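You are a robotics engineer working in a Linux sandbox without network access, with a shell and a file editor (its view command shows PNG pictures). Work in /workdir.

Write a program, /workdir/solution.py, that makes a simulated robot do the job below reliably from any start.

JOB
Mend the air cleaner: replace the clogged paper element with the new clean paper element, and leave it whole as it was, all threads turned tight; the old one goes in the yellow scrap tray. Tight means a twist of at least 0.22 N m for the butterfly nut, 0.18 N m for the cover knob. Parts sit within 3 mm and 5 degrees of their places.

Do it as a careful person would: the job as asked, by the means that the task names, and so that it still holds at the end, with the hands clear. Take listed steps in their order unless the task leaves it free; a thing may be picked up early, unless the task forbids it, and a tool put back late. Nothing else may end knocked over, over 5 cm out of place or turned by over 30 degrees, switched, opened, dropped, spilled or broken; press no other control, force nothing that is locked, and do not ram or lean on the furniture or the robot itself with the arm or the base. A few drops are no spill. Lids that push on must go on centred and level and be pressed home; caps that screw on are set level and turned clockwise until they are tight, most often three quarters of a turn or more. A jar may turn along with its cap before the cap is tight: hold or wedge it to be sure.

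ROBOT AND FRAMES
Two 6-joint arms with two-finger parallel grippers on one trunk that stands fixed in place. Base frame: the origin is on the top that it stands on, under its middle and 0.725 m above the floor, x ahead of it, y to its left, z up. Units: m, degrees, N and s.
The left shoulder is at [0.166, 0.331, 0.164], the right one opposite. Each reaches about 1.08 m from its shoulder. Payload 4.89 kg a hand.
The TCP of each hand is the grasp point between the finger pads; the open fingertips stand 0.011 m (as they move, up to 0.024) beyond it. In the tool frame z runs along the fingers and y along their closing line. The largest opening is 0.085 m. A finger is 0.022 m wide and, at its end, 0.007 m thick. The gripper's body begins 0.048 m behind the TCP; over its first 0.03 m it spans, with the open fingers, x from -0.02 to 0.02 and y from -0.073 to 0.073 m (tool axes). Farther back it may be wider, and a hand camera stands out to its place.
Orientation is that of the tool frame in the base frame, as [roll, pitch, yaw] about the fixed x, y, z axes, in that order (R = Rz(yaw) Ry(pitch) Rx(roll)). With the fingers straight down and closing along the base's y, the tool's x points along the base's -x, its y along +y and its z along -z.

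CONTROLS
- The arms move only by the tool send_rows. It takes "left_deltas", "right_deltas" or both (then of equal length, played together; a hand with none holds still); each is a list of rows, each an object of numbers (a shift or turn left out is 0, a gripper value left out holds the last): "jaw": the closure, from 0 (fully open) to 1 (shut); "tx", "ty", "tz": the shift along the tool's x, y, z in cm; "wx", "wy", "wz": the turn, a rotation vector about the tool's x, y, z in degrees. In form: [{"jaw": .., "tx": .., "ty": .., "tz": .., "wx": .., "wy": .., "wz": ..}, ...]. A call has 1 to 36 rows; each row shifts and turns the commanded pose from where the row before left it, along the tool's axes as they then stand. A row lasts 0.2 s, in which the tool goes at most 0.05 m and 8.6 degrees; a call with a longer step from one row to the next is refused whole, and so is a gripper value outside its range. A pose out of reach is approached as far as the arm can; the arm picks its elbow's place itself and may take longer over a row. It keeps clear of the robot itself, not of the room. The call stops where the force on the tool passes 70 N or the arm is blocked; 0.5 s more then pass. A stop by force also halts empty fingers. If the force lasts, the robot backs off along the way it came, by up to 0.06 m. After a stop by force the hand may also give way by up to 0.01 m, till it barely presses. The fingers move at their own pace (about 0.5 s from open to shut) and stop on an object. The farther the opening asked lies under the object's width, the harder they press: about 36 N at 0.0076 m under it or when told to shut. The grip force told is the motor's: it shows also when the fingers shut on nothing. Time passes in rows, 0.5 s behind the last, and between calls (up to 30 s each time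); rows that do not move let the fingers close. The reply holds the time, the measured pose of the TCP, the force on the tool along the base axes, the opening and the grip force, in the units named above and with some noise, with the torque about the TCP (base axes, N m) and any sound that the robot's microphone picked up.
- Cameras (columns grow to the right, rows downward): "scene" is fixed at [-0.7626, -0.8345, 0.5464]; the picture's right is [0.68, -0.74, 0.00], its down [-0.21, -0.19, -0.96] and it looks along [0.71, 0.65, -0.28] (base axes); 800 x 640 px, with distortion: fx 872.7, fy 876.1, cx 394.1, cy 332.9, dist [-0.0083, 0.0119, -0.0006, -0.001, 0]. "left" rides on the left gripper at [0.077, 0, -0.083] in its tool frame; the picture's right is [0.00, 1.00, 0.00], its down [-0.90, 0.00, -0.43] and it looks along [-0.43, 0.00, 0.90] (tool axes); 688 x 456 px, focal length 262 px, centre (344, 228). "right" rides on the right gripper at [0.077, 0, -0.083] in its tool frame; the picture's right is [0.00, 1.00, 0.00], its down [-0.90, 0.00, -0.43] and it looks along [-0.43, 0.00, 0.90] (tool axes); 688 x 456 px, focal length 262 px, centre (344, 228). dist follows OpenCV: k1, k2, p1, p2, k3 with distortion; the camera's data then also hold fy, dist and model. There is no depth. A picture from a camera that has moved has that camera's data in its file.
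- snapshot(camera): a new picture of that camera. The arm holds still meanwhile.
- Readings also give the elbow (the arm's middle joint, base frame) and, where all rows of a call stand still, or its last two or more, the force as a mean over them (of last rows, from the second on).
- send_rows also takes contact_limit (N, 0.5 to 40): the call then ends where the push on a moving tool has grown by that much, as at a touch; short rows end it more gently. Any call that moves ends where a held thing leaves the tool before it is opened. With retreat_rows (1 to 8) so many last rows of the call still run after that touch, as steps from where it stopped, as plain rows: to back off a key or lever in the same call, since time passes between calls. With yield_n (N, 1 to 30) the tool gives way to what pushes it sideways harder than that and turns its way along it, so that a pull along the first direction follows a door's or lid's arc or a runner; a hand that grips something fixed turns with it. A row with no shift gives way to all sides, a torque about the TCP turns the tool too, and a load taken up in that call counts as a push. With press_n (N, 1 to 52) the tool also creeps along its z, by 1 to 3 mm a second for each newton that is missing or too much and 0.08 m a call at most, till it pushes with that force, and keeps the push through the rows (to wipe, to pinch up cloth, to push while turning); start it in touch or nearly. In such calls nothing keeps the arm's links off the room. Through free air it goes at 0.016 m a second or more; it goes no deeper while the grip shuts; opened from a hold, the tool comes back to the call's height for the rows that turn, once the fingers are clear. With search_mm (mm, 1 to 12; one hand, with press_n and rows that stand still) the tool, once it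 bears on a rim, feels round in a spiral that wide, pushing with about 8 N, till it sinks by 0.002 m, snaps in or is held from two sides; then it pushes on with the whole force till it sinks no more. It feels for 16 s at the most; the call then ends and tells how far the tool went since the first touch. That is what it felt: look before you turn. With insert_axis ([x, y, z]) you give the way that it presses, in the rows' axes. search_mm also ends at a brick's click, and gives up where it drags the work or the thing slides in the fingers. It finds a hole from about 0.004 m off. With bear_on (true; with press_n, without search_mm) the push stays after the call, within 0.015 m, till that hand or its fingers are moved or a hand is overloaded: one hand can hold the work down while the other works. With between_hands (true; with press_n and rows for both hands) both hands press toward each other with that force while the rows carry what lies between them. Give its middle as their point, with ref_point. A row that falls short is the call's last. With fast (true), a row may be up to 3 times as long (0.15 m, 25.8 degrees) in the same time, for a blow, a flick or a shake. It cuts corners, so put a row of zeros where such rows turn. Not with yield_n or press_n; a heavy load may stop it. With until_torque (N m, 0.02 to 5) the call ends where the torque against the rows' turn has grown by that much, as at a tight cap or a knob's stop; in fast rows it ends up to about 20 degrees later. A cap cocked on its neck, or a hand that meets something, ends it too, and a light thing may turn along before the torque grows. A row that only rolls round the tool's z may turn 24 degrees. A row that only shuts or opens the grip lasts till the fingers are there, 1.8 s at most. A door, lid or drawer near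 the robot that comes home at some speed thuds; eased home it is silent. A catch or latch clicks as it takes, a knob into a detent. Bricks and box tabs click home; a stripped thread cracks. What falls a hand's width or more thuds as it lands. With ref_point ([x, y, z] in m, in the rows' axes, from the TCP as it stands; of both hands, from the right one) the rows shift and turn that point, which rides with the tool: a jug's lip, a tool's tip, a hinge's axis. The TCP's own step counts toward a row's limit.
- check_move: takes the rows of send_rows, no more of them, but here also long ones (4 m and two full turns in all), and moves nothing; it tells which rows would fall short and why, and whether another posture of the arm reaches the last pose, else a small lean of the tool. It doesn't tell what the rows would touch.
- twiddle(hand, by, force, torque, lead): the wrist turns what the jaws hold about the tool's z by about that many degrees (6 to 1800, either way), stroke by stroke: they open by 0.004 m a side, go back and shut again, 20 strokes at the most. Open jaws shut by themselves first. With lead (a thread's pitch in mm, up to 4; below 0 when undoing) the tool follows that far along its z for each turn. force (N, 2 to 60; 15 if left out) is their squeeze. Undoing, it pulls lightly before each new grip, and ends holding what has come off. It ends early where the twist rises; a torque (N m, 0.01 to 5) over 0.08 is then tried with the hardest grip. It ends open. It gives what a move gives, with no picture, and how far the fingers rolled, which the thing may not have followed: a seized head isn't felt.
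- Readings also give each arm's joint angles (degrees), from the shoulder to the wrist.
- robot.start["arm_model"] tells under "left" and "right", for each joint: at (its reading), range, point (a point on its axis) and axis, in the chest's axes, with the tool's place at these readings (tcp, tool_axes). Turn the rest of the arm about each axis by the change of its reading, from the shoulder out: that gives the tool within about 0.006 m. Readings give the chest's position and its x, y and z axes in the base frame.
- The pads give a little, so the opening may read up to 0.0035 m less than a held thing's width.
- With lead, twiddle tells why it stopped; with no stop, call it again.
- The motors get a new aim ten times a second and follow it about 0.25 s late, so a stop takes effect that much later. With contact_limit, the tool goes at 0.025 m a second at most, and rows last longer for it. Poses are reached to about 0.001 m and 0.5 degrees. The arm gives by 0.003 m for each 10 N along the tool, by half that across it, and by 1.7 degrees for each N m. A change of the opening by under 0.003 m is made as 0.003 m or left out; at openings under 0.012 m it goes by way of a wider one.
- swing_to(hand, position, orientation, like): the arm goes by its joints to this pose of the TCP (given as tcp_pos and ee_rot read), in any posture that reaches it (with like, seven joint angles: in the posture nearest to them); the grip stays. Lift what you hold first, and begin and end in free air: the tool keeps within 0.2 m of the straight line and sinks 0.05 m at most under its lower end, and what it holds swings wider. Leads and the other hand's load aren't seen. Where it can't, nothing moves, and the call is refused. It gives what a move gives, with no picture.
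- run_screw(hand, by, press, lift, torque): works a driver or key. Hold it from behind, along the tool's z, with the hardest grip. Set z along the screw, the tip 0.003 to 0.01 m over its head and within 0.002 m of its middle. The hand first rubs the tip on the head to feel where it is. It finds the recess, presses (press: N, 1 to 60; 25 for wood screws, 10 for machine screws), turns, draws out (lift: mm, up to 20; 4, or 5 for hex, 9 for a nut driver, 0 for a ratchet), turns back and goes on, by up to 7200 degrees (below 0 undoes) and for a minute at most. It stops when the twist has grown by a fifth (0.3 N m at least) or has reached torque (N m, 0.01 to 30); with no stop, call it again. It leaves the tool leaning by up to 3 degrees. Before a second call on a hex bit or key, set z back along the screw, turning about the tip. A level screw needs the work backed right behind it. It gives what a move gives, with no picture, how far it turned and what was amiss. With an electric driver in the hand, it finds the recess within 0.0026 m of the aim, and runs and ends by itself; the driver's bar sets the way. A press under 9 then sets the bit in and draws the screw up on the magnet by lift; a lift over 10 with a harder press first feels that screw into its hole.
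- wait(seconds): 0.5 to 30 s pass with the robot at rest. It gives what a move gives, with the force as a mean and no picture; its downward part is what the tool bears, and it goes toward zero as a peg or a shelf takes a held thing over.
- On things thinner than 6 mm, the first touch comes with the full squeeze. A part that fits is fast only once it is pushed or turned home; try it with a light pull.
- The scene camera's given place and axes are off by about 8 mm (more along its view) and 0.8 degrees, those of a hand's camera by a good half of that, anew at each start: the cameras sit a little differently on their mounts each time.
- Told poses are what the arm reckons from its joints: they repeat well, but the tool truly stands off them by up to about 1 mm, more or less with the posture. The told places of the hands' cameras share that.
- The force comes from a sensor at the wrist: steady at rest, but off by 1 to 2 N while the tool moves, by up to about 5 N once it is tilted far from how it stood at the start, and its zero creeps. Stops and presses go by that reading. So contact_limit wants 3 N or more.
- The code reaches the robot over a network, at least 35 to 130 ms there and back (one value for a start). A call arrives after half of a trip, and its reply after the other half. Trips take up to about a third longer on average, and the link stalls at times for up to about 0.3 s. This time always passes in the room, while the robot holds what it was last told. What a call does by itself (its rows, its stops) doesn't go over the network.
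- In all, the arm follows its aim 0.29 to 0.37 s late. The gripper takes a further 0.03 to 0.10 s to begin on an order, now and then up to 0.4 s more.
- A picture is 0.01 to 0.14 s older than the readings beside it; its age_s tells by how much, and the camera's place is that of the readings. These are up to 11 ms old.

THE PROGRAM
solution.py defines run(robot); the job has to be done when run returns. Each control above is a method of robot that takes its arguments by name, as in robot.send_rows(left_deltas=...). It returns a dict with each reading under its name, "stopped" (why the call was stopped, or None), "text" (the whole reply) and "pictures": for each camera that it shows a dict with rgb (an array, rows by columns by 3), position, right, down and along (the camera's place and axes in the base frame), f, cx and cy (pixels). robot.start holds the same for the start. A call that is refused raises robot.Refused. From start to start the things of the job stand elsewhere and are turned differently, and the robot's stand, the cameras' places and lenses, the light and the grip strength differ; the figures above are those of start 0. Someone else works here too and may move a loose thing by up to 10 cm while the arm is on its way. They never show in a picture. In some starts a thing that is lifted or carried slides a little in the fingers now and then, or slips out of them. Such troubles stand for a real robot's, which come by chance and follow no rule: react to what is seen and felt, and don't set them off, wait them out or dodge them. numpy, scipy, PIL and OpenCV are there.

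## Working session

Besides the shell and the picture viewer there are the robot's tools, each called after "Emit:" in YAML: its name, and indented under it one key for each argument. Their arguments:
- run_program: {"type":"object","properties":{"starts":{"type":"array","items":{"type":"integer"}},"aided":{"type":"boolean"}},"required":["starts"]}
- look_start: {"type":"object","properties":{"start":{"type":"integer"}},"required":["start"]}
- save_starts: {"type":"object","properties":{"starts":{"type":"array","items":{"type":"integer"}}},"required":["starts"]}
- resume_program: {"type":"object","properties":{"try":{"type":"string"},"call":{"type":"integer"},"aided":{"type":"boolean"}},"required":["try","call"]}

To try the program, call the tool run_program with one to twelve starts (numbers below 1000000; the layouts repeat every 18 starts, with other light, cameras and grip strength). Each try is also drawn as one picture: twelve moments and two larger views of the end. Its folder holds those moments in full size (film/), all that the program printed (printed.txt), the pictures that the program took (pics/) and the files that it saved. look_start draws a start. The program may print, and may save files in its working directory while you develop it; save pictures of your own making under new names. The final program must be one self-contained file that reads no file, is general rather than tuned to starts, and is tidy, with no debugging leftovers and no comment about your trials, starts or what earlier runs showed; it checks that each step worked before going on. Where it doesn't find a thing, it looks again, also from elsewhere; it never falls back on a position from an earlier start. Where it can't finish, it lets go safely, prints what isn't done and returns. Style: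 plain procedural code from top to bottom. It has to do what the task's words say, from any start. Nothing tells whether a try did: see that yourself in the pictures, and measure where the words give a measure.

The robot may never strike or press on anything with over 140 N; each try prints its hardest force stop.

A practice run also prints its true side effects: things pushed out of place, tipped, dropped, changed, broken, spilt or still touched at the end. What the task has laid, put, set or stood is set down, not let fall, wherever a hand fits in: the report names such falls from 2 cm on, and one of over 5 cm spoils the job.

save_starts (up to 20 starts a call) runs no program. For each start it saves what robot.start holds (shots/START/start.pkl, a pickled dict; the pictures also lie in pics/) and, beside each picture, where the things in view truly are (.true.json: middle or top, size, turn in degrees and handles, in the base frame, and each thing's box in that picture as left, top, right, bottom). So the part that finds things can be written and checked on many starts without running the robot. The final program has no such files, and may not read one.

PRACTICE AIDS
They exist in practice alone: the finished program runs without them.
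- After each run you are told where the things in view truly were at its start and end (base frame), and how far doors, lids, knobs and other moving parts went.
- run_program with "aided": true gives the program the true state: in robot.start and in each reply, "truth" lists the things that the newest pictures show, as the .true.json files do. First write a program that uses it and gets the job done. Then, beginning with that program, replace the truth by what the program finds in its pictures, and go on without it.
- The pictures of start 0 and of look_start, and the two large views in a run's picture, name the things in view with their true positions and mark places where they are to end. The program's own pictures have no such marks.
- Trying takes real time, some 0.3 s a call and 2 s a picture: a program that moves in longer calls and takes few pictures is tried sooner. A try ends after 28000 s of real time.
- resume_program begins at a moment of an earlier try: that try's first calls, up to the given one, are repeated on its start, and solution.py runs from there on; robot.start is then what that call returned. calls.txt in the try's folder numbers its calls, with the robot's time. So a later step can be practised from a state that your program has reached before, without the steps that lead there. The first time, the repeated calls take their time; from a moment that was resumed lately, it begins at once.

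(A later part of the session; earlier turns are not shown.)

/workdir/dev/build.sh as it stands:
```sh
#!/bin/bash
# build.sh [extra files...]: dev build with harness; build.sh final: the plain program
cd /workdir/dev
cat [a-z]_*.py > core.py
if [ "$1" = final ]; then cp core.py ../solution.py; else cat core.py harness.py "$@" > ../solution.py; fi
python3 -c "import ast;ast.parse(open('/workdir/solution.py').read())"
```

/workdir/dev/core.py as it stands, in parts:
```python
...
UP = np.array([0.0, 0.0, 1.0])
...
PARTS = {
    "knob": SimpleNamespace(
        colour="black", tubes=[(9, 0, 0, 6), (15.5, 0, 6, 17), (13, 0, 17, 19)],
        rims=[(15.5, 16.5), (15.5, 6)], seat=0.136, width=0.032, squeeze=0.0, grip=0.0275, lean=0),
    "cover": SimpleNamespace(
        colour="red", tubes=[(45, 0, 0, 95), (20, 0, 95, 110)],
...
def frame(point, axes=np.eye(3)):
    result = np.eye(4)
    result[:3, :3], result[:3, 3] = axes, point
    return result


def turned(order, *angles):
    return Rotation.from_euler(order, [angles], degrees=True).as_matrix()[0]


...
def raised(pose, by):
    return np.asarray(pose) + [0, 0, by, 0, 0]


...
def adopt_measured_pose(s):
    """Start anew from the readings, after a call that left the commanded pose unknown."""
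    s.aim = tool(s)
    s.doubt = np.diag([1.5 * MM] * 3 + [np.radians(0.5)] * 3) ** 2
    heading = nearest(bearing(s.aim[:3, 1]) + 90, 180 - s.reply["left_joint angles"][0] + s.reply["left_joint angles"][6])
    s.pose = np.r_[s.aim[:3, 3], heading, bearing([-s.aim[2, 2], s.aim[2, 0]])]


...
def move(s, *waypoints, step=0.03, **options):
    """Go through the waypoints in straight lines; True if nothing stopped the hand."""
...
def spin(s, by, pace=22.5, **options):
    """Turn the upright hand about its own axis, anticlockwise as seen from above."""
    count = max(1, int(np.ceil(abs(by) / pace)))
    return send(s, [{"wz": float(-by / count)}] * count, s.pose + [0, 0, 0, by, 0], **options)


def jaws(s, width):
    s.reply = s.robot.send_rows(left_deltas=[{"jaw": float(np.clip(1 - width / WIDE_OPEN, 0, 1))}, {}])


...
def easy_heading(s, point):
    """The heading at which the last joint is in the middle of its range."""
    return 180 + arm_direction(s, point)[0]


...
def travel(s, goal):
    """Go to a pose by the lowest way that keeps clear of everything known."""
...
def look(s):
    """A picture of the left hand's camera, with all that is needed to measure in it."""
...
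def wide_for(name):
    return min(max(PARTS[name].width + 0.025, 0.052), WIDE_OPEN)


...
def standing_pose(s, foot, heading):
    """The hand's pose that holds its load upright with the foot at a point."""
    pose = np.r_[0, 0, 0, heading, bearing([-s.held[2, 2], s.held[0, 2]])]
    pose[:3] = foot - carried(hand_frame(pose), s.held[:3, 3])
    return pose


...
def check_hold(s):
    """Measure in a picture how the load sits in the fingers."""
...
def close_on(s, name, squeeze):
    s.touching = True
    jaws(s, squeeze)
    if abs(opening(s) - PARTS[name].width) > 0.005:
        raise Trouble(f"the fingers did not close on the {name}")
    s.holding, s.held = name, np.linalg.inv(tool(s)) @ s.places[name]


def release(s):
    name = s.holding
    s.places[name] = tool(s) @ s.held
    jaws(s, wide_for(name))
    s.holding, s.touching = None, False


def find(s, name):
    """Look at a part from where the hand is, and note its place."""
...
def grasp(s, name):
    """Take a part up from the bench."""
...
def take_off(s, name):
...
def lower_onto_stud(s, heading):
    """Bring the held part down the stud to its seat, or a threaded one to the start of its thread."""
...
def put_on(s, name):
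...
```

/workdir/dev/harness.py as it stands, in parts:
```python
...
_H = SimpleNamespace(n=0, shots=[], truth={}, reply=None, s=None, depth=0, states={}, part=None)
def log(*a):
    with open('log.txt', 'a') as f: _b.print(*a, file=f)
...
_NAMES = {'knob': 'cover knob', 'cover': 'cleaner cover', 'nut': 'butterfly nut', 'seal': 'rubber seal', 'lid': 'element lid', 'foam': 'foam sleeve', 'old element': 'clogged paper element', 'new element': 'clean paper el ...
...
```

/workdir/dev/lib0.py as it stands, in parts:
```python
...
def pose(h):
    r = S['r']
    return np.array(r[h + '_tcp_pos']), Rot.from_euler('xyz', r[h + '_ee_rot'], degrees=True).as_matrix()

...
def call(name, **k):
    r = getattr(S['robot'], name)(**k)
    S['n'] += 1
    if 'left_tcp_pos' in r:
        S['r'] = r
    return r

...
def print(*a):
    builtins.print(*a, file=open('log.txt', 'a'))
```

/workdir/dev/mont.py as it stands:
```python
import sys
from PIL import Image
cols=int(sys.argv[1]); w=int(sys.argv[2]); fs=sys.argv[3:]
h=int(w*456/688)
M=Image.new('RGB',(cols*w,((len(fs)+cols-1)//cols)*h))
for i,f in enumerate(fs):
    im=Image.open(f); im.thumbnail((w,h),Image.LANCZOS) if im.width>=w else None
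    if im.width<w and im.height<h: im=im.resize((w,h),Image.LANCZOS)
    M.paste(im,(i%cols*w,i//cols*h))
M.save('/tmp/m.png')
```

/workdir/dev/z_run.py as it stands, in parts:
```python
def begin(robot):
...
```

```bash
cd /workdir; sed -n '/>> put_on foam/,$p' runs/014_start0/log.txt | sed 's/the force on the tool changed.*/touch/' | grep -E 'STOP|^\[|press' | cut -c1-190 | head -42; grep -B22 '^Traceback' runs/014_start0/log.txt | head -22 | sed 's/t=[0-9.]* //; s/p=.*y=/y=/' | cut -c1-120
```

```text
[335] >> put_on foam
[338] find foam -> 0.8646 c=[ 0.3547 -0.1196  0.023 ] tilt=0.0 yaw=22 err=[ 0.7 -0.6  0. ] true tilt=0 yaw=-52.0 age=0 cpu=0.0
[343] check_hold foam -> 0.8217 c=[ 0.3539 -0.12    0.0432] tilt=1.0 yaw=22 err=[ 0.9 -1.   0.2] true tilt=0 yaw=-53.0 age=0 held=[-22.6  -0.3  32. ] cpu=0.0
[343] grasp foam ->  c=[ 0.3539 -0.12    0.0432] tilt=1.0 yaw=22 err=[ 0.9 -1.   0.2] true tilt=0 yaw=-53.0 age=0 held=[-22.6  -0.3  32. ] cpu=0.1
[346] check_hold foam -> 0.8149 c=[0.0202 0.1189 0.1883] tilt=0.4 yaw=0 err=[ 0.2 -1.1  0.3] true tilt=1 yaw=-74.0 age=0 held=[-22.8  -0.4  32.3] cpu=0.0
[348] lower_onto_stud foam ->  c=[0.0198 0.1193 0.0507] tilt=0.1 yaw=0 err=[-0.2 -0.7 -2.3] true tilt=0 yaw=-75.0 age=0 held=[-22.8  -0.4  32.3] cpu=0.1
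[352] sits_at foam -> 0.0015 c=[0.0194 0.12   0.0545] tilt=0.0 yaw=0 err=[-0.6  0.   1.5] true tilt=0 yaw=-75.0 age=0 cpu=0.2
[352] put_on foam ->  c=[0.0194 0.12   0.0545] tilt=0.0 yaw=0 err=[-0.6  0.   1.5] true tilt=0 yaw=-75.0 age=0 cpu=0.4
[352] >> put_on lid
[355] find lid -> 0.8403 c=[ 0.2652 -0.269   0.0065] tilt=0.0 yaw=8 err=[ 0.2 -1.  -0.5] true tilt=0 yaw=-78.0 age=0 cpu=0.0
[360] check_hold lid -> 0.7684 c=[ 0.2651 -0.2692  0.027 ] tilt=0.0 yaw=8 err=[ 0.1 -1.2 -0. ] true tilt=0 yaw=-78.0 age=0 held=[-0.2 -0.1 28.8] cpu=0.0
[360] grasp lid ->  c=[ 0.2651 -0.2692  0.027 ] tilt=0.0 yaw=8 err=[ 0.1 -1.2 -0. ] true tilt=0 yaw=-78.0 age=0 held=[-0.2 -0.1 28.8] cpu=0.4
[363] check_hold lid -> 0.6936 c=[0.0198 0.1192 0.1719] tilt=0.4 yaw=-0 err=[-0.2 -0.8 -0.1] true tilt=0 yaw=-86.0 age=0 held=[-0.6 -0.2 28.6] cpu=0.0
    .365 t=639.5 send {'contact_limit': 7} p=[0.0201, 0.1194, 0.1068] y=109.4 F=[1.5, 0.6, 0.5] Tz=0.02 o=0.0269 g=35.4 STOP touch
[365] lower_onto_stud lid ->  c=[0.0199 0.1191 0.0846] tilt=0.0 yaw=-0 err=[-0.1 -0.9 -0.4] true tilt=0 yaw=-86.0 age=0 held=[-0.6 -0.2 28.6] cpu=0.1
[369] sits_at lid -> 0.0009 c=[0.0195 0.1199 0.0854] tilt=0.0 yaw=0 err=[-0.5 -0.1  0.4] true tilt=0 yaw=-86.0 age=0 cpu=0.1
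[369] put_on lid ->  c=[0.0195 0.1199 0.0854] tilt=0.0 yaw=0 err=[-0.5 -0.1  0.4] true tilt=0 yaw=-86.0 age=0 cpu=0.5
[369] >> put_on seal
[372] find seal -> 0.8324 c=[0.13   0.1644 0.0045] tilt=0.0 yaw=57 err=[-0.  -0.6 -0.5] true tilt=0 yaw=-32.0 age=0 cpu=0.0
[377] check_hold seal -> 0.5625 c=[0.1297 0.1641 0.0239] tilt=0.3 yaw=57 err=[ 0.7 -0.9 -0.1] true tilt=1 yaw=-32.0 age=0 held=[-0.3 -0.5 26.3] cpu=0.0
[377] grasp seal ->  c=[0.1297 0.1641 0.0239] tilt=0.3 yaw=57 err=[ 0.7 -0.9 -0.1] true tilt=1 yaw=-32.0 age=0 held=[-0.3 -0.5 26.3] cpu=0.1
[380] check_hold seal -> 0.5413 c=[0.0196 0.1189 0.1692] tilt=0.2 yaw=-0 err=[-0.4 -1.1 -0.8] true tilt=1 yaw=-89.0 age=0 held=[-0.6 -0.7 26.3] cpu=0.0
    .382 t=665.6 send {'contact_limit': 8} p=[0.0203, 0.1195, 0.1696] y=109.6 F=[1.1, -0.7, -0.9] Tz=-0.01 o=0.0204 g=12.6 STOP touch
    .384 t=670.6 send {'contact_limit': 30} p=[0.0202, 0.1195, 0.1168] y=109.6 F=[0.3, 0.1, 1.2] Tz=0.0 o=0.0216 g=35.5 STOP touch
[384] lower_onto_stud seal ->  c=[0.0197 0.1187 0.095 ] tilt=0.3 yaw=-0 err=[-0.3 -1.3 -1. ] true tilt=0 yaw=-89.0 age=0 held=[-0.6 -0.7 26.3] cpu=0.1
[388] sits_at seal -> -0.0003 c=[0.0199 0.1195 0.0952] tilt=0.0 yaw=0 err=[-0.1 -0.5 -0.8] true tilt=0 yaw=-89.0 age=0 cpu=0.1
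[388] put_on seal ->  c=[0.0199 0.1195 0.0952] tilt=0.0 yaw=0 err=[-0.1 -0.5 -0.8] true tilt=0 yaw=-89.0 age=0 cpu=0.3
[388] >> put_on nut
[391] find nut -> 0.7043 c=[ 0.1757 -0.0455  0.0085] tilt=0.0 yaw=99 err=[-0.3 -0.5 -0.5] true tilt=0 yaw=-81.0 age=0 cpu=0.1
[396] check_hold nut -> 0.4668 c=[ 0.1755 -0.0454  0.029 ] tilt=0.5 yaw=100 err=[-0.5 -0.4  0. ] true tilt=0 yaw=-82.0 age=0 held=[-0.   0.1 25.7] cpu=0.0
[396] grasp nut ->  c=[ 0.1755 -0.0454  0.029 ] tilt=0.5 yaw=100 err=[-0.5 -0.4  0. ] true tilt=0 yaw=-82.0 age=0 held=[-0.   0.1 25.7] cpu=0.1
[404] check_hold nut -> 0.3671 c=[0.0189 0.1193 0.1727] tilt=0.6 yaw=-146 err=[-0.1  0.3 -0.3] true tilt=0 yaw=33.0 age=0 held=[ 0.2 -0.1 25.7] cpu=0.0
    .406 t=704.5 send {'contact_limit': 7} p=[0.0194, 0.1195, 0.1357] y=-170.6 F=[0.7, 1.0, 0.4] Tz=0.01 o=0.0156 g=35.7 STOP touch
    .407 t=707.8 send {'press_n': 8, 'search_mm': 3} p=[0.0199, 0.1201, 0.1305] y=-170.6 F=[1.2, -0.7, 1.2] Tz=0.01 o=0.0156 g=35.9 STOP it sank and bears again, or is held from two sides; t
[408] lower_onto_stud nut ->  c=[0.0201 0.12   0.1133] tilt=0.5 yaw=-146 err=[ 0.1 -0.   0.3] true tilt=0 yaw=33.0 age=0 held=[ 0.2 -0.1 25.7] cpu=0.1
    .470 t=836.9 spin {'until_torque': 0.14} p=[0.0197, 0.1199, 0.1262] y=-171.9 F=[1.6, 0.2, 0.5] Tz=-0.14 o=0.0156 g=36.0 STOP the torque grew by the amount asked; the commanded pose is n 
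[537] !! screw_down nut: UFuncTypeError(<ufunc 'multiply'>, 'same_kind', dtype('float64'), dtype('bool'), 2)
    .517 wait {'seconds': 0.5} y=144.7 F=[1.8, -0.2, 0.2] Tz=0.19 o=0.016 g=36.0  
    .518 spin  y=141.1 F=[0.9, -1.3, 0.6] Tz=0.14 o=0.016 g=35.6  
    .519 wait {'seconds': 0.5} y=140.7 F=[1.2, 3.4, 5.4] Tz=0.18 o=0.016 g=35.5  
    .520 wait {'seconds': 0.5} y=140.7 F=[1.7, 0.6, 0.8] Tz=0.18 o=0.016 g=35.8  
    .521 wait {'seconds': 0.5} y=140.8 F=[1.7, 0.2, 0.2] Tz=0.15 o=0.016 g=35.9  
    .522 spin  y=137.3 F=[1.9, -2.8, -0.7] Tz=0.41 o=0.016 g=36.3  
    .523 wait {'seconds': 0.5} y=136.9 F=[0.6, 1.1, 0.9] Tz=0.17 o=0.016 g=35.5  
    .524 wait {'seconds': 0.5} y=136.9 F=[1.4, -1.0, -0.3] Tz=0.18 o=0.016 g=35.7  
    .525 wait {'seconds': 0.5} y=136.9 F=[0.1, 3.0, 4.9] Tz=0.14 o=0.016 g=36.1  
    .526 spin  y=133.2 F=[-0.1, 0.0, 1.1] Tz=0.3 o=0.0163 g=35.8  
    .527 wait {'seconds': 0.5} y=132.8 F=[0.6, 3.7, 5.2] Tz=0.29 o=0.016 g=35.5  
    .528 wait {'seconds': 0.5} y=132.8 F=[1.5, -1.2, -0.4] Tz=0.27 o=0.016 g=36.1  
    .529 wait {'seconds': 0.5} y=132.8 F=[1.7, -2.2, -0.1] Tz=0.19 o=0.016 g=35.7  
    .530 spin  y=129.7 F=[2.1, -2.9, -0.1] Tz=0.71 o=0.0163 g=35.8  
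    .531 wait {'seconds': 0.5} y=128.7 F=[1.7, -0.5, -0.2] Tz=0.2 o=0.016 g=35.5  
    .532 wait {'seconds': 0.5} y=128.8 F=[1.4, -0.8, -0.5] Tz=0.24 o=0.016 g=35.6  
    .533 wait {'seconds': 0.5} y=128.8 F=[0.6, 3.5, 5.3] Tz=0.34 o=0.016 g=35.9  
    .534 spin  y=125.8 F=[0.4, -1.8, 0.1] Tz=0.63 o=0.0163 g=36.0  
    .535 wait {'seconds': 0.5} y=125.4 F=[0.8, -0.4, 0.0] Tz=0.68 o=0.0163 g=35.8  
    .536 wait {'seconds': 0.5} y=125.4 F=[1.5, -1.6, -0.2] Tz=0.49 o=0.0163 g=35.7  
    .537 wait {'seconds': 0.5} y=125.3 F=[0.8, -0.8, -0.4] Tz=0.57 o=0.0163 g=35.8  
[537] !! screw_down nut: UFuncTypeError(<ufunc 'multiply'>, 'same_kind', dtype('float64'), dtype('bool'), 2)
```

```bash
cd /workdir; sed -n '/ \.455 /,/ \.518 /p' runs/014_start0/log.txt | sed -E "s/t=[0-9.]* //; s/\{.*\}//; s/p=\[.*, ([0-9.]*)\] y=/z=\1 y=/; s/F=.*Tz/Tz/; s/ g=.*//; s/ +/ /g" | awk '{ if($2=="wait") printf " %s", $5; else printf "\n%s", $0}'; echo; python3 -c "
import pickle
S=pickle.load(open('runs/014_start0/shots.pkl','rb'))
print([x for x in S[-1]['truth'] if 'nut' in x['name']])
"; grep -B3 -A1 leant runs/014_start7/log.txt | cut -c1-200
```

```text
 .455 spin z=0.127 y=9.7 Tz=0.05 o=0.0156
 .456 jaw 0.0520 z=0.127 y=9.6 Tz=0.01 o=0.052
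 .457 spin z=0.1274 y=-170.8 Tz=0.01 o=0.052
 .458 send z=0.1275 y=-171.0 Tz=0.0 o=0.052
 .459 jaw 0.0000 z=0.1275 y=-170.6 Tz=0.0 o=0.0156
 .460 spin z=0.1271 y=9.4 Tz=0.04 o=0.0156
 .461 jaw 0.0520 z=0.1271 y=9.3 Tz=0.01 o=0.052
 .462 spin z=0.1267 y=-170.5 Tz=0.01 o=0.052
 .463 send z=0.1267 y=-170.6 Tz=-0.01 o=0.052
 .464 jaw 0.0000 z=0.1267 y=-170.6 Tz=0.02 o=0.0156
 .465 spin z=0.1263 y=9.7 Tz=0.15 o=0.0156
 .466 jaw 0.0520 z=0.1263 y=9.2 Tz=0.0 o=0.052
 .467 spin z=0.1262 y=-170.4 Tz=0.01 o=0.052
 .468 send z=0.1262 y=-170.5 Tz=0.01 o=0.052
 .469 jaw 0.0000 z=0.1262 y=-170.5 Tz=-0.01 o=0.0156
 .470 spin z=0.1262 y=-171.9 Tz=-0.14 o=0.0156 Tz=-0.1 Tz=-0.05 Tz=-0.05
 .474 spin z=0.1262 y=-175.1 Tz=0.19 o=0.0156 Tz=0.13 Tz=0.09 Tz=0.09
 .478 spin z=0.1261 y=-179.3 Tz=0.23 o=0.0156 Tz=0.07 Tz=0.03 Tz=0.04
 .482 spin z=0.126 y=176.7 Tz=0.25 o=0.016 Tz=0.11 Tz=0.14 Tz=0.03
 .486 spin z=0.126 y=172.8 Tz=0.32 o=0.016 Tz=0.21 Tz=0.11 Tz=0.07
 .490 spin z=0.126 y=169.0 Tz=0.35 o=0.016 Tz=0.17 Tz=0.18 Tz=0.2
 .494 spin z=0.126 y=164.9 Tz=0.25 o=0.016 Tz=0.15 Tz=0.15 Tz=0.14
 .498 spin z=0.1259 y=161.0 Tz=0.28 o=0.016 Tz=0.16 Tz=0.11 Tz=0.13
 .502 spin z=0.1259 y=157.1 Tz=0.35 o=0.016 Tz=0.19 Tz=0.2 Tz=0.14
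 .506 spin z=0.1259 y=152.9 Tz=0.28 o=0.016 Tz=0.18 Tz=0.03 Tz=0.11
 .510 spin z=0.1258 y=148.9 Tz=0.24 o=0.016 Tz=0.06 Tz=0.02 Tz=0.15
 .514 spin z=0.1258 y=145.2 Tz=0.28 o=0.016 Tz=0.22 Tz=0.14 Tz=0.19
 .518 spin z=0.1257 y=141.1 Tz=0.14 o=0.016
[{'name': 'butterfly nut', 'centre': [0.019, 0.119, 0.173], 'size': [0.038, 0.017, 0.017], 'yaw': 33.0, 'tilt': 0, 'foot_top_z': [0.164, 0.181]}]
    .312 t=566.0 send  p=[0.1728, -0.2714, 0.0851] y=-144.7 F=[-0.1, -0.8, 0.2] Tz=-0.06 o=0.0564 g=14.0  
[313] check_hold old element -> 0.7754 c=[ 0.1725 -0.2717  0.0647] tilt=0.2 yaw=106 err=[-0.5  0.3  0.7] true tilt=1 yaw=20.0 age=0 held=[-25.8   0.   38.6] cpu=0.0
    .314 t=567.3 send  p=[0.1727, -0.2716, 0.0702] y=-144.8 F=[-0.1, -0.6, 0.2] Tz=-0.04 o=0.0564 g=14.6  
    .315 t=569.3 send {'contact_limit': 5} p=[0.1727, -0.2715, 0.0511] y=-144.8 F=[0.2, -1.6, 1.4] Tz=-0.09 o=0.0564 g=14.3 STOP the force on the tool changed by as much as was asked; the c ['the left
    .316 t=570.7 jaw 0.0820  p=[0.1727, -0.2715, 0.051] y=-144.8 F=[0.0, -1.5, 0.7] Tz=-0.1 o=0.0829 g=0.1  
```

```bash
cd /workdir; ls runs | tail -3; grep -c 'round(float' dev/harness.py; for k in 0 1 2 7 13; do echo start $k; sed -n '/>> take_off foam/,/>> take_off old/p;/>> put_on foam/,/>> put_on lid/p' runs/014_start$k/log.txt | grep '^    \.' | sed -E "s/t=[0-9.]* //; s/\{.*\}//; s/p=\[[^]]*, ([0-9.]*)\] y=.* o=/z\1 o/; s/STOP.*//; s/ +/ /g; s/^ \.[0-9]+ //; s/send //" | tr '\n' '|'; echo; done; python3 -c "
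import pickle
s=pickle.load(open('shots/0/start.pkl','rb')); print(s['arm_model']['left'])"
```

```text
014_start4
014_start5
014_start7
1
start 0
jaw 0.0850 z0.0614 o0.0852 g=0.0 |z0.1958 o0.0852 g=0.0 |z0.165 o0.0852 g=0.0 |z0.0691 o0.0852 g=0.2 |jaw 0.0680 z0.0691 o0.0707 g=7.7 |z0.1963 o0.0707 g=7.4 |z0.0722 o0.0707 g=7.9 |z0.0573 o0.0707 g=7.4 |z0.0387 o0.0707 g=7.5 |jaw 0.0850 z0.0386 o0.0852 g=0.1 |z0.0738 o0.0852 g=0.2 |jaw 0.0850 z0.1955 o0.0852 g=0.0 |z0.0741 o0.0852 g=0.1 |z0.0744 o0.0852 g=0.0 |z0.039 o0.0852 g=0.2 |jaw 0.0695 z0.0391 o0.0704 g=2.1 |z0.0594 o0.0704 g=1.2 |wait z0.0592 o0.0704 g=0.5 |z0.2048 o0.0704 g=0.6 |z0.193 o0.0704 g=1.3 |z0.0672 o0.0707 g=2.1 |jaw 0.0850 z0.0672 o0.0852 g=0.1 |z0.1655 o0.0852 g=0.0 |z0.1957 o0.0852 g=0.2 |
start 1
jaw 0.0850 z0.0626 o0.0853 g=0.1 |z0.1954 o0.0853 g=0.2 |z0.1651 o0.0853 g=0.1 |z0.0688 o0.0853 g=0.1 |jaw 0.0680 z0.0689 o0.0707 g=5.0 |z0.1961 o0.0707 g=5.1 |
start 2
jaw 0.0850 z0.0619 o0.0848 g=0.1 |z0.1951 o0.0848 g=0.0 |z0.1652 o0.0848 g=0.2 |z0.0686 o0.0848 g=0.1 |jaw 0.0680 z0.0686 o0.0704 g=6.1 |z0.196 o0.0704 g=6.6 |z0.2352 o0.0704 g=6.0 ['left hand out of reach, approached as far as the arm can: row 22 (row 22: joint 3 at its end (1 is at the shoulder); short by 0.016 m and 2.0 degrees)']|
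start 7
jaw 0.0850 z0.0612 o0.0853 g=0.1 |z0.1944 o0.0853 g=0.1 |z0.1653 o0.0853 g=0.1 |z0.0682 o0.0853 g=0.1 |jaw 0.0680 z0.0683 o0.0707 g=7.5 |z0.1959 o0.0707 g=8.2 |z0.0714 o0.0707 g=7.7 |z0.0571 o0.0707 g=7.5 |z0.038 o0.0707 g=7.9 |jaw 0.0850 z0.0379 o0.0853 g=0.0 |z0.073 o0.0853 g=0.1 |
start 13
jaw 0.0850 z0.063 o0.085 g=0.2 |z0.1951 o0.085 g=0.0 |z0.1649 o0.085 g=0.0 |z0.0693 o0.085 g=0.0 |jaw 0.0680 z0.0692 o0.0698 g=4.4 |z0.1959 o0.0698 g=4.5 |z0.0739 o0.0698 g=4.3 |z0.059 o0.0698 g=4.9 |z0.0391 o0.0698 g=4.6 |jaw 0.0850 z0.039 o0.085 g=0.1 |z0.0733 o0.085 g=0.1 |jaw 0.0850 z0.1952 o0.085 g=0.1 |z0.0736 o0.085 g=0.1 |z0.0738 o0.085 g=0.1 |z0.0386 o0.085 g=0.0 |jaw 0.0695 z0.0386 o0.0698 g=0.0 |z0.0592 o0.0698 g=0.1 |
{'at': [-49.99, -8.58, 0.01, 97.1, 88.49, 89.98, -49.98], 'range': [[-170.0, 170.0], [-95.0, 112.0], [0.0, 0.0], [2.0, 164.0], [-66.0, 273.0], [-170.0, 170.0], [-175.0, 175.0]], 'point': [[0.06, 0.42, 0.0], [0.1657, 0.3313, 0.0], [0.1657, 0.3313, 0.0], [0.0246, 0.3669, 0.4203], [0.2765, 0.6671, 0.4304], [0.3738, 0.5854, 0.4304], [0.4381, 0.6619, 0.3303]], 'axis': [[0.0, 0.0, -1.0], [-0.7659, 0.643, 0.0], [0.0, 0.0, 0.0], [-0.7659, 0.643, 0.0], [0.7659, -0.643, 0.0], [0.643, 0.7659, -0.0006], [0.0001, 0.0007, 1.0]], 'slides': [False, False, False, False, False, False, False], 'tcp': [0.4381, 0.6618, 0.1883], 'tool_axes': [[-1.0, 0.0, 0.0001], [0.0, 1.0, -0.0007], [-0.0001, -0.0007, -1.0]]}
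```

```bash
cd /workdir/dev; cat > mkstate.py <<'E'
"""mkstate.py TRY CALL: write state.py with restored(robot), the state saved at or before that call."""
import sys, pickle, base64
S = pickle.load(open(f'/workdir/runs/{sys.argv[1]}/states.pkl', 'rb'))
k = max((k for k in S if k[0] <= int(sys.argv[2])), key=lambda k: k[0]); print(k)
open('/workdir/dev/state.py', 'w').write(f'''
def restored(robot):
    import base64
    s = begin(robot); saved = _pk.loads(base64.b64decode({base64.b64encode(pickle.dumps(S[k]))!r}))
    vars(s).update(saved); _H.s = s; _H.n = {sys.argv[2]}
    if {k[0] != int(sys.argv[2])}: adopt_measured_pose(s)
    return s
def truth(s, name, note=''):
    look(s); x = _H.truth.get(_NAMES[name]); log('TRUTH', note, name, x and (x['centre'], 'yaw', x['yaw'], 'tilt', x['tilt'], 'size', x['size'], 'age', _H.n - x['n'])); return x
''')
E
python3 mkstate.py 014_start0 335; cat > x1.py <<'E'
def experiment(robot):
    s = restored(robot); name = 'foam'
    for sq in (0.068, 0.0665):
        log('=== across', sq); PARTS[name].squeeze = sq
        try: put_on(s, name)
        except Trouble as e:
            truth(s, name, 'stuck')
            if s.holding: release(s)
            truth(s, name, 'let go'); move(s, raised(s.pose, 0.1))
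        take_off(s, name)
    for off in (0, 0.0015):
        log('=== wall', off)
        h = easy_heading(s, s.places[name][:3, 3])
        def gp(): return np.r_[s.places[name][:3, 3] + 0.062 * UP + turned('Z', h) @ [-0.006, 0.0323, 0], h, 35]
        jaws(s, 0.03); travel(s, raised(gp(), 0.035)); find(s, name); move(s, gp(), contact_limit=6)
        PARTS[name].width = 0.005; close_on(s, name, 0); s.touching = False
        move(s, raised(s.pose, 0.02), step=0.01); check_hold(s); truth(s, name)
        stud = s.stud; s.stud = stud + [off, 0, 0]; PARTS[name].seat = 0.043
        try: lower_onto_stud(s, easy_heading(s, s.stud))
        except Trouble: pass
        s.stud = stud; PARTS[name].seat = 0.03; PARTS[name].width = 0.0705
        truth(s, name, 'down'); jaws(s, 0.014); s.holding = None; s.touching = False; truth(s, name, 'let go')
        move(s, raised(s.pose, 0.08)); s.places[name] = frame(s.stud + 0.03 * UP)
        take_off(s, name)
E
./build.sh state.py x1.py
```

```text
(335, 'put_on', 'foam')
```

Emit:
resume_program:
  try: "014_start0"
  call: 335
  aided: true

```text
start 0: the program ran to its end; ended at 731 s after 75 calls; force stops 0; side effects: air foam is still touched; picture: runs/015_start0/film.png
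truly, at the start (base frame, m): clean paper element middle [0.191, 0.065, 0.026], turned 109.0 degrees; cleaner cover middle [0.02, 0.12, 0.081], turned -90.0 degrees; cover knob middle [0.02, 0.12, 0.146], turned -90.0 degrees; air scrap top [0.181, -0.168, 0.004], turned 24.0 degrees
truly, at the end (base frame, m): clean paper element middle [0.02, 0.12, 0.052], turned 82.0 degrees; foam sleeve middle [0.354, -0.12, 0.041], turned -56.0 degrees; element lid middle [0.265, -0.268, 0.007], turned -78.0 degrees; butterfly nut middle [0.176, -0.045, 0.009], turned -81.0 degrees; clogged paper element middle [0.183, -0.168, 0.03], turned -49.0 degrees; air scrap top [0.181, -0.168, 0.004], turned 24.0 degrees; yellow scrap tray middle [0.181, -0.168, 0.015], turned 24.0 degrees; air cleaner leaflet middle [0.371, 0.224, 0.133], turned -91.0 degrees
<run_path>.Trouble: the foam is no longer in the fingers
```

```bash
cd /workdir; cat > dev/short.sh <<'E'
#!/bin/bash
# compact view of log lines on stdin
sed -E "s/ t=[0-9.]+//; s/the force on the tool changed.*/touch/; s/the torque grew.*/torque/; s/it sank and bears[^[]*/sank /; s/'contact_limit': /cl/; s/ cpu=.*//; s/\{'seconds': 0.5\}//; s/the left tool went since the first touch//; s/ +/ /g"
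E
chmod +x dev/short.sh; grep -E '^(===|TRUTH)|STOP|press_n|!!|lower_onto|contact_limit.: 7|Error|jaw 0.0(0|1|6)' runs/015_start0/log.txt | dev/short.sh | cut -c1-150
```

```text
=== across 0.068
 .341 jaw 0.0680 p=[0.3549, -0.1198, 0.0397] y=131.8 F=[0.5, 0.6, -0.7] Tz=0.03 o=0.0683 g=1.9 
 .348 send {cl7} p=[0.0204, 0.1198, 0.1036] y=109.9 F=[-0.5, 0.8, 0.7] Tz=-0.03 o=0.0689 g=2.8 STOP the held thing left the tool; the commanded pose i
 .349 send {'press_n': 8, 'search_mm': 3} p=[0.0142, 0.1337, 0.0811] y=110.7 F=[-0.9, -0.5, 1.4] Tz=0.0 o=0.0695 g=5.5 STOP sank [': [-0.0048, 0.01, -
 .350 send {cl7} p=[0.0139, 0.1336, 0.0796] y=110.9 F=[-0.2, 1.5, -2.2] Tz=0.01 o=0.0695 g=5.3 STOP touch
 .351 send {'press_n': 8, 'search_mm': 3} p=[0.0155, 0.1295, 0.0692] y=115.0 F=[-0.5, -0.1, -0.3] Tz=-0.02 o=0.0695 g=4.5 STOP sank [': [0.0012, -0.00
 .352 send {cl7} p=[0.0158, 0.1291, 0.068] y=114.3 F=[-0.5, 0.1, 2.1] Tz=-0.04 o=0.0695 g=5.8 
[352] lower_onto_stud foam -> c=[0.0154 0.1286 0.0513] tilt=1.5 yaw=4 err=[ -3.6 7.6 -21.7] true tilt=6 yaw=-75.0 age=0 held=[-22.7 -0.5 32.5]
 .362 jaw 0.0680 p=[0.02, 0.1199, 0.0689] y=109.5 F=[-0.9, 0.3, -1.2] Tz=-0.08 o=0.0707 g=6.8 
 .368 send {cl5} p=[0.3546, -0.1186, 0.0387] y=131.7 F=[0.1, 1.0, -0.4] Tz=0.03 o=0.0707 g=6.5 STOP touch
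=== across 0.0665
 .377 jaw 0.0665 p=[0.3543, -0.1193, 0.0395] y=131.7 F=[-0.1, 0.0, -0.7] Tz=-0.01 o=0.0668 g=1.2 STOP the held thing left the tool; the commanded pose
 .384 send {cl7} p=[0.0196, 0.1198, 0.0675] y=109.3 F=[-0.1, 0.7, 3.2] Tz=-0.07 o=0.0707 g=13.1 
[384] lower_onto_stud foam -> c=[0.0199 0.1197 0.051 ] tilt=0.3 yaw=-0 err=[ 0.9 -1.3 -2. ] true tilt=1 yaw=-76.0 age=0 held=[-23. 0.2 32.1]
 .394 jaw 0.0680 p=[0.0195, 0.12, 0.0688] y=109.4 F=[-0.8, 0.0, -1.1] Tz=-0.07 o=0.0704 g=7.2 
 .400 send {cl5} p=[0.3543, -0.1195, 0.0384] y=131.8 F=[0.1, 0.1, 0.1] Tz=-0.02 o=0.0704 g=7.4 STOP touch
=== wall 0
 .408 jaw 0.0000 p=[0.3342, -0.1453, 0.0628] y=131.5 F=[0.5, 1.5, 0.0] Tz=0.08 o=0.0036 g=31.2 
[410] !! check_hold None: Trouble('the foam is no longer in the fingers')
```

```bash
cd /workdir; python3 dev/mont.py 2 688 $(ls runs/015_start0/pics/*_left.png | tail -2); python3 -c "
import pickle
S=pickle.load(open('runs/015_start0/shots.pkl','rb'))
print([x for x in S[-1]['truth'] if 'foam' in x['name']])
"; grep -E 'sits_at|^    \.(379|382|383|409) ' runs/015_start0/log.txt | dev/short.sh | cut -c1-170
```

```text
[{'name': 'foam sleeve', 'centre': [0.354, -0.12, 0.041], 'size': [0.071, 0.071, 0.046], 'yaw': -56.0, 'tilt': 2, 'foot_top_z': [0.017, 0.066]}]
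[356] sits_at foam -> 0.0016 c=[0.0195 0.1199 0.0546] tilt=0.0 yaw=0 err=[-0.5 -0.1 1.6] true tilt=0 yaw=-75.0 age=0
[359] sits_at foam -> 0.0022 c=[0.0195 0.1199 0.0552] tilt=0.0 yaw=0 err=[-0.5 -0.1 2.2] true tilt=0 yaw=-75.0 age=0
 .383 send p=[0.0195, 0.1197, 0.1927] y=109.6 F=[-0.5, -0.1, -0.4] Tz=-0.06 o=0.0665 g=0.5 
[388] sits_at foam -> 0.0015 c=[0.0195 0.1201 0.0545] tilt=0.0 yaw=0 err=[-0.5 -0.9 1.5] true tilt=0 yaw=-77.0 age=0
[391] sits_at foam -> 0.0016 c=[0.0194 0.1201 0.0546] tilt=0.0 yaw=0 err=[-0.6 -0.9 1.6] true tilt=0 yaw=-77.0 age=0
 .409 send p=[0.3341, -0.1454, 0.0822] y=131.4 F=[0.1, 0.6, -2.1] Tz=0.02 o=0.0032 g=30.7 
```

View /tmp/m.png

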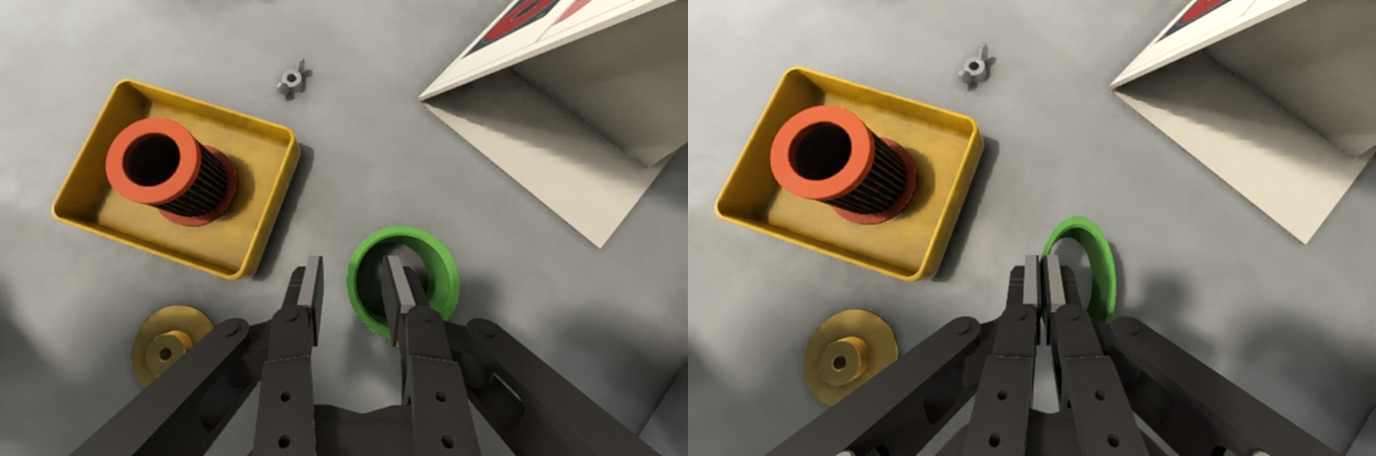

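```bash
cd /workdir/dev; cat > x1.py <<'E'
def experiment(robot):
    s = restored(robot); name = 'foam'; PARTS[name].width = 0.067
    for sq, off in ((0.068, (0, 0)), (0.0665, (0.0015, 0)), (0.0665, (0, 0.0015)), (0.0675, (-0.001, -0.001)), (0.064, (0, 0))):
        log('=== across', sq, off); PARTS[name].squeeze = sq
        grasp(s, name); h = easy_heading(s, s.stud); st = s.stud + [*off, 0]
        travel(s, standing_pose(s, st + 0.165 * UP, h)); check_hold(s)
        move(s, standing_pose(s, st + 0.085 * UP, h)); s.touching = True
        for z in (0.074, 0.066, 0.055, 0.04, 0.03):
            move(s, standing_pose(s, st + z * UP, h), contact_limit=7)
        truth(s, name, 'down'); release(s); truth(s, name, 'let go')
        move(s, raised(s.pose, 0.1)); s.places[name] = frame(s.stud + 0.03 * UP)
        take_off(s, name)
E
./build.sh state.py x1.py
```

```text
(no output)
```

Emit:
resume_program:
  try: "014_start0"
  call: 335
  aided: true

```text
start 0: the program ran to its end; ended at 872 s after 175 calls; force stops 0; side effects: none; picture: runs/016_start0/film.png
truly, at the start (base frame, m): clean paper element middle [0.191, 0.065, 0.026], turned 109.0 degrees; cleaner cover middle [0.02, 0.12, 0.081], turned -90.0 degrees; cover knob middle [0.02, 0.12, 0.146], turned -90.0 degrees; air scrap top [0.181, -0.168, 0.004], turned 24.0 degrees
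truly, at the end (base frame, m): clean paper element middle [0.02, 0.12, 0.052], turned 80.0 degrees; foam sleeve middle [0.354, -0.119, 0.023], turned -59.0 degrees; element lid middle [0.265, -0.268, 0.007], turned -78.0 degrees; butterfly nut middle [0.176, -0.045, 0.009], turned -81.0 degrees; clogged paper element middle [0.183, -0.168, 0.03], turned -49.0 degrees; air scrap top [0.181, -0.168, 0.004], turned 24.0 degrees; yellow scrap tray middle [0.181, -0.168, 0.015], turned 24.0 degrees; air cleaner leaflet middle [0.371, 0.224, 0.133], turned -91.0 degrees
```

```bash
cd /workdir; grep -E '^(===|TRUTH)|!!|contact_limit.: 7|Error|left the' runs/016_start0/log.txt | dev/short.sh | sed -E 's/y=[-0-9.]+ //; s/Tz=[-0-9.]+ //; s/, .size.*//; s/; the comm.*//' | cut -c1-150
```

```text
=== across 0.068 (0, 0)
 .347 send {cl7} p=[0.0205, 0.1194, 0.1141] F=[-0.2, 0.6, -1.0] o=0.0689 g=2.2 STOP the held thing left the tool
 .348 send {cl7} p=[0.0206, 0.1191, 0.1058] F=[-0.3, 0.4, -0.7] o=0.0689 g=1.9 
 .349 send {cl7} p=[0.0198, 0.12, 0.0951] F=[-0.4, 0.1, -1.2] o=0.0689 g=1.7 
 .350 send {cl7} p=[0.0199, 0.12, 0.0804] F=[-0.7, 0.7, -0.8] o=0.0707 g=7.5 
 .351 send {cl7} p=[0.02, 0.12, 0.0703] F=[-0.9, 0.1, -1.5] o=0.0707 g=7.8 
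TRUTH down foam ([0.02, 0.121, 0.056], 'yaw', -76.0, 'tilt', 1
TRUTH let go foam ([0.02, 0.12, 0.053], 'yaw', -76.0, 'tilt', 0
=== across 0.0665 (0.0015, 0)
 .382 send {cl7} p=[0.0214, 0.1187, 0.1135] F=[-0.8, 0.0, -0.2] o=0.0692 g=9.4 STOP the held thing left the tool
 .383 send {cl7} p=[0.0217, 0.1192, 0.1053] F=[-1.3, 1.4, -0.4] o=0.0704 g=14.3 
 .384 send {cl7} p=[0.0218, 0.1194, 0.0941] F=[-1.4, 0.4, -1.0] o=0.0704 g=15.0 
 .385 send {cl7} p=[0.0217, 0.1193, 0.079] F=[-0.2, 0.0, -0.9] o=0.0704 g=15.4 
 .386 send {cl7} p=[0.0216, 0.1193, 0.0693] F=[-0.7, 0.6, -2.1] o=0.0704 g=14.6 
TRUTH down foam ([0.021, 0.12, 0.055], 'yaw', -77.0, 'tilt', 1
TRUTH let go foam ([0.021, 0.12, 0.053], 'yaw', -77.0, 'tilt', 0
=== across 0.0665 (0, 0.0015)
 .417 send {cl7} p=[0.02, 0.1213, 0.1141] F=[-1.4, -0.1, -1.6] o=0.0692 g=10.5 STOP the held thing left the tool
 .418 send {cl7} p=[0.0197, 0.1203, 0.1056] F=[-0.7, 0.4, -1.4] o=0.0704 g=12.5 
 .419 send {cl7} p=[0.0195, 0.1205, 0.0947] F=[-0.3, 0.0, -1.7] o=0.0704 g=12.4 
 .420 send {cl7} p=[0.0198, 0.1199, 0.0801] F=[0.5, 0.1, -0.8] o=0.07 g=12.2 
 .421 send {cl7} p=[0.0198, 0.1201, 0.071] F=[1.8, -3.7, 0.5] o=0.07 g=12.4 
TRUTH down foam ([0.02, 0.121, 0.056], 'yaw', -78.0, 'tilt', 3
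TRUTH let go foam ([0.02, 0.12, 0.053], 'yaw', -78.0, 'tilt', 0
=== across 0.0675 (-0.001, -0.001)
 .452 send {cl7} p=[0.0192, 0.1181, 0.1134] F=[0.1, 0.8, -1.1] o=0.0683 g=1.8 
 .453 send {cl7} p=[0.0193, 0.1179, 0.1055] F=[0.0, 0.1, -1.2] o=0.0683 g=1.8 STOP the held thing left the tool
 .454 send {cl7} p=[0.0193, 0.1184, 0.0956] F=[1.0, 1.2, -0.6] o=0.0683 g=1.4 
 .455 send {cl7} p=[0.0192, 0.1182, 0.0799] F=[-0.7, 1.2, -1.5] o=0.07 g=5.8 
 .456 send {cl7} p=[0.0193, 0.1182, 0.07] F=[0.4, 0.4, -0.9] o=0.07 g=5.5 
TRUTH down foam ([0.019, 0.12, 0.058], 'yaw', -80.0, 'tilt', 0
TRUTH let go foam ([0.019, 0.119, 0.053], 'yaw', -80.0, 'tilt', 0
=== across 0.064 (0, 0)
 .487 send {cl7} p=[0.0194, 0.1198, 0.1142] F=[-1.3, 0.6, -1.2] o=0.0695 g=20.7 
 .488 send {cl7} p=[0.0199, 0.1191, 0.1063] F=[-0.4, 0.5, -0.7] o=0.0695 g=20.9 
 .489 send {cl7} p=[0.0193, 0.1194, 0.0955] F=[-0.4, 0.3, -0.8] o=0.0695 g=20.9 
 .490 send {cl7} p=[0.0198, 0.119, 0.0803] F=[-0.8, 0.4, -1.4] o=0.0695 g=20.7 
 .491 send {cl7} p=[0.0194, 0.1193, 0.0703] F=[-0.1, 0.9, -1.1] o=0.0695 g=21.2 
TRUTH down foam ([0.019, 0.12, 0.055], 'yaw', -81.0, 'tilt', 1
TRUTH let go foam ([0.019, 0.12, 0.053], 'yaw', -81.0, 'tilt', 0
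```

```bash
cd /workdir/dev; cat > x1.py <<'E'
def experiment(robot):
    global tighten
    s = restored(robot)
    def tighten(s, name, rest):
        easy = easy_heading(s, s.stud); truth(s, name, 'first stop heading %.0f' % s.pose[3])
        for thr, way in ((0.1, 1), (0.15, 1), (0.2, -1), (0.25, -1), (0.3, -1), (0.15, 1), (0.22, 1), (0.35, -1), (0.4, -1), (0.22, 1), (0.3, 1), (0.5, -1), (0.3, 1), (0.6, -1), (0.8, -1), (1.0, -1), (1.3, -1), (1.7, -1), (2.2, -1)):
            jaws(s, wide_for(name))
            if s.pose[3] < easy - 90: spin(s, 180)
            jaws(s, 0); h = s.pose[3]
            ok = spin(s, 45 * way if way < 0 else 12, 2, until_torque=thr)
            truth(s, name, 'thr %.2f way %d ran out %d hand turned %.1f heading %.0f' % (thr, way, ok, s.pose[3] - h, s.pose[3]))
        return True
    for name in ('foam', 'lid', 'seal', 'nut', 'cover', 'knob'):
        put_on(s, name)
E
./build.sh state.py x1.py
```

```text
(no output)
```

Emit:
resume_program:
  try: "014_start0"
  call: 335
  aided: true

```text
start 0: the program ran to its end; ended at 1297 s after 388 calls; force stops 0; side effects: none; picture: runs/017_start0/film.png
truly, at the start (base frame, m): clean paper element middle [0.191, 0.065, 0.026], turned 109.0 degrees; cleaner cover middle [0.02, 0.12, 0.081], turned -90.0 degrees; cover knob middle [0.02, 0.12, 0.146], turned -90.0 degrees; air scrap top [0.181, -0.168, 0.004], turned 24.0 degrees
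truly, at the end (base frame, m): cleaner cover middle [0.02, 0.119, 0.081], turned -89.0 degrees; cover knob middle [0.02, 0.12, 0.146], turned -54.0 degrees; clogged paper element middle [0.183, -0.168, 0.03], turned -49.0 degrees; air scrap top [0.181, -0.168, 0.004], turned 24.0 degrees; air cleaner leaflet middle [0.371, 0.224, 0.133], turned -91.0 degrees; yellow scrap tray middle [0.181, -0.168, 0.015], turned 24.0 degrees
```

```bash
cd /workdir; grep -E '^(===|TRUTH)|!!|Error|\[.[a-z]|put_on.*->|lower_onto_stud (co|kn)' runs/017_start0/log.txt | dev/short.sh | sed -E "s/, .size.*//; s/; the comm.*//; s/\(\[[0-9.]+, [0-9.]+, //; s/'//g" | cut -c1-190
```

```text
[352] put_on foam -> c=[0.0193 0.1199 0.0546] tilt=0.0 yaw=0 err=[-0.7 -0.1 1.6] true tilt=0 yaw=-75.0 age=0
[369] put_on lid -> c=[0.0199 0.1197 0.0856] tilt=0.0 yaw=0 err=[-1.1 -0.3 0.6] true tilt=0 yaw=-86.0 age=0
[388] put_on seal -> c=[0.0199 0.1194 0.0954] tilt=0.0 yaw=0 err=[-0.1 -0.6 -0.6] true tilt=0 yaw=-89.0 age=0
 .407 send {press_n: 8, search_mm: 3} p=[0.0207, 0.1203, 0.1306] y=-170.3 F=[2.2, -0.8, 1.0] Tz=0.01 o=0.0156 g=36.2 STOP sank [: [0.0004, 0.0005, -0.0054]]
TRUTH first stop heading 11 nut 0.108], yaw, 34.0, tilt, 0
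TRUTH thr 0.10 way 1 ran out 0 hand turned 1.0 heading 192 nut 0.108], yaw, 35.0, tilt, 0
TRUTH thr 0.15 way 1 ran out 1 hand turned 12.0 heading 204 nut 0.108], yaw, 46.0, tilt, 0
TRUTH thr 0.20 way -1 ran out 0 hand turned -19.3 heading 184 nut 0.108], yaw, 27.0, tilt, 0
TRUTH thr 0.25 way -1 ran out 0 hand turned -5.9 heading 178 nut 0.108], yaw, 22.0, tilt, 0
TRUTH thr 0.30 way -1 ran out 0 hand turned -7.1 heading 171 nut 0.108], yaw, 16.0, tilt, 0
TRUTH thr 0.15 way 1 ran out 0 hand turned 2.8 heading 174 nut 0.108], yaw, 17.0, tilt, 0
TRUTH thr 0.22 way 1 ran out 0 hand turned 3.9 heading 178 nut 0.108], yaw, 19.0, tilt, 0
TRUTH thr 0.35 way -1 ran out 0 hand turned -22.6 heading 155 nut 0.108], yaw, 1.0, tilt, 0
TRUTH thr 0.40 way -1 ran out 0 hand turned -16.4 heading 139 nut 0.108], yaw, -14.0, tilt, 0
TRUTH thr 0.22 way 1 ran out 0 hand turned 6.0 heading 145 nut 0.108], yaw, -14.0, tilt, 0
TRUTH thr 0.30 way 1 ran out 0 hand turned 4.3 heading 149 nut 0.108], yaw, -12.0, tilt, 0
TRUTH thr 0.50 way -1 ran out 0 hand turned -18.1 heading 131 nut 0.108], yaw, -22.0, tilt, 0
TRUTH thr 0.30 way 1 ran out 0 hand turned 8.4 heading 140 nut 0.108], yaw, -21.0, tilt, 0
TRUTH thr 0.60 way -1 ran out 0 hand turned -24.8 heading 115 nut 0.108], yaw, -38.0, tilt, 0
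TRUTH thr 0.80 way -1 ran out 0 hand turned -25.0 heading 90 nut 0.108], yaw, -64.0, tilt, 0
TRUTH thr 1.00 way -1 ran out 1 hand turned -45.0 heading 45 nut 0.108], yaw, -107.0, tilt, 0
TRUTH thr 1.30 way -1 ran out 1 hand turned -45.0 heading -0 nut 0.108], yaw, -151.0, tilt, 0
TRUTH thr 1.70 way -1 ran out 1 hand turned -45.0 heading 135 nut 0.108], yaw, 172.0, tilt, 0
TRUTH thr 2.20 way -1 ran out 1 hand turned -45.0 heading 90 nut 0.108], yaw, 142.0, tilt, 0
 .545 jaw 0.0520 p=[0.0234, 0.1145, 0.1293] y=92.8 F=[1.9, -0.7, 1.3] Tz=0.0 o=0.0524 g=0.1 ["left hand out of reach, approached as far as the arm can: row 1 (row 1: the arm cant take that p
[548] put_on nut -> c=[0.0197 0.1199 0.1086] tilt=0.0 yaw=142 err=[-0.3 -0.1 0.6] true tilt=0 yaw=143.0 age=0
[561] lower_onto_stud cover -> c=[0.0199 0.1183 0.0812] tilt=0.3 yaw=1 err=[-0.1 -0.7 0.2] true tilt=0 yaw=-89.0 age=0 held=[ 0.4 -0.3 120.2]
[565] put_on cover -> c=[0.0198 0.1189 0.0818] tilt=0.0 yaw=0 err=[-0.2 -0.1 0.8] true tilt=0 yaw=-89.0 age=0
[583] lower_onto_stud knob -> c=[0.0205 0.1194 0.1501] tilt=0.2 yaw=90 err=[ 0.5 -0.6 0.1] true tilt=0 yaw=-8.0 age=0 held=[ 0.2 -0.7 27.9]
TRUTH first stop heading 12 knob 0.146], yaw, -5.0, tilt, 0
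TRUTH thr 0.10 way 1 ran out 0 hand turned 1.2 heading 193 knob 0.146], yaw, -5.0, tilt, 0
TRUTH thr 0.15 way 1 ran out 0 hand turned 1.0 heading 194 knob 0.146], yaw, -4.0, tilt, 0
TRUTH thr 0.20 way -1 ran out 0 hand turned -3.5 heading 191 knob 0.146], yaw, -7.0, tilt, 0
TRUTH thr 0.25 way -1 ran out 0 hand turned -7.9 heading 183 knob 0.146], yaw, -14.0, tilt, 0
TRUTH thr 0.30 way -1 ran out 0 hand turned -1.0 heading 182 knob 0.146], yaw, -16.0, tilt, 0
TRUTH thr 0.15 way 1 ran out 0 hand turned 1.6 heading 183 knob 0.146], yaw, -15.0, tilt, 0
TRUTH thr 0.22 way 1 ran out 1 hand turned 12.0 heading 195 knob 0.146], yaw, -4.0, tilt, 0
TRUTH thr 0.35 way -1 ran out 0 hand turned -15.4 heading 180 knob 0.146], yaw, -17.0, tilt, 0
TRUTH thr 0.40 way -1 ran out 0 hand turned -22.7 heading 157 knob 0.146], yaw, -23.0, tilt, 0
TRUTH thr 0.22 way 1 ran out 1 hand turned 12.0 heading 169 knob 0.146], yaw, -12.0, tilt, 0
TRUTH thr 0.30 way 1 ran out 1 hand turned 12.0 heading 181 knob 0.146], yaw, 1.0, tilt, 0
TRUTH thr 0.50 way -1 ran out 0 hand turned -31.6 heading 150 knob 0.146], yaw, -30.0, tilt, 0
TRUTH thr 0.30 way 1 ran out 1 hand turned 12.0 heading 162 knob 0.146], yaw, -19.0, tilt, 0
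TRUTH thr 0.60 way -1 ran out 0 hand turned -17.1 heading 144 knob 0.146], yaw, -34.0, tilt, 0
TRUTH thr 0.80 way -1 ran out 0 hand turned -14.1 heading 130 knob 0.146], yaw, -47.0, tilt, 0
TRUTH thr 1.00 way -1 ran out 1 hand turned -45.0 heading 85 knob 0.146], yaw, -51.0, tilt, 0
TRUTH thr 1.30 way -1 ran out 1 hand turned -45.0 heading 40 knob 0.146], yaw, -52.0, tilt, 0
TRUTH thr 1.70 way -1 ran out 1 hand turned -45.0 heading -5 knob 0.146], yaw, -53.0, tilt, 0
TRUTH thr 2.20 way -1 ran out 1 hand turned -45.0 heading 130 knob 0.146], yaw, -54.0, tilt, 0
[723] put_on knob -> c=[0.0197 0.1196 0.1458] tilt=0.0 yaw=0 err=[-0.3 -0.4 -0.2] true tilt=0 yaw=-54.0 age=0
```

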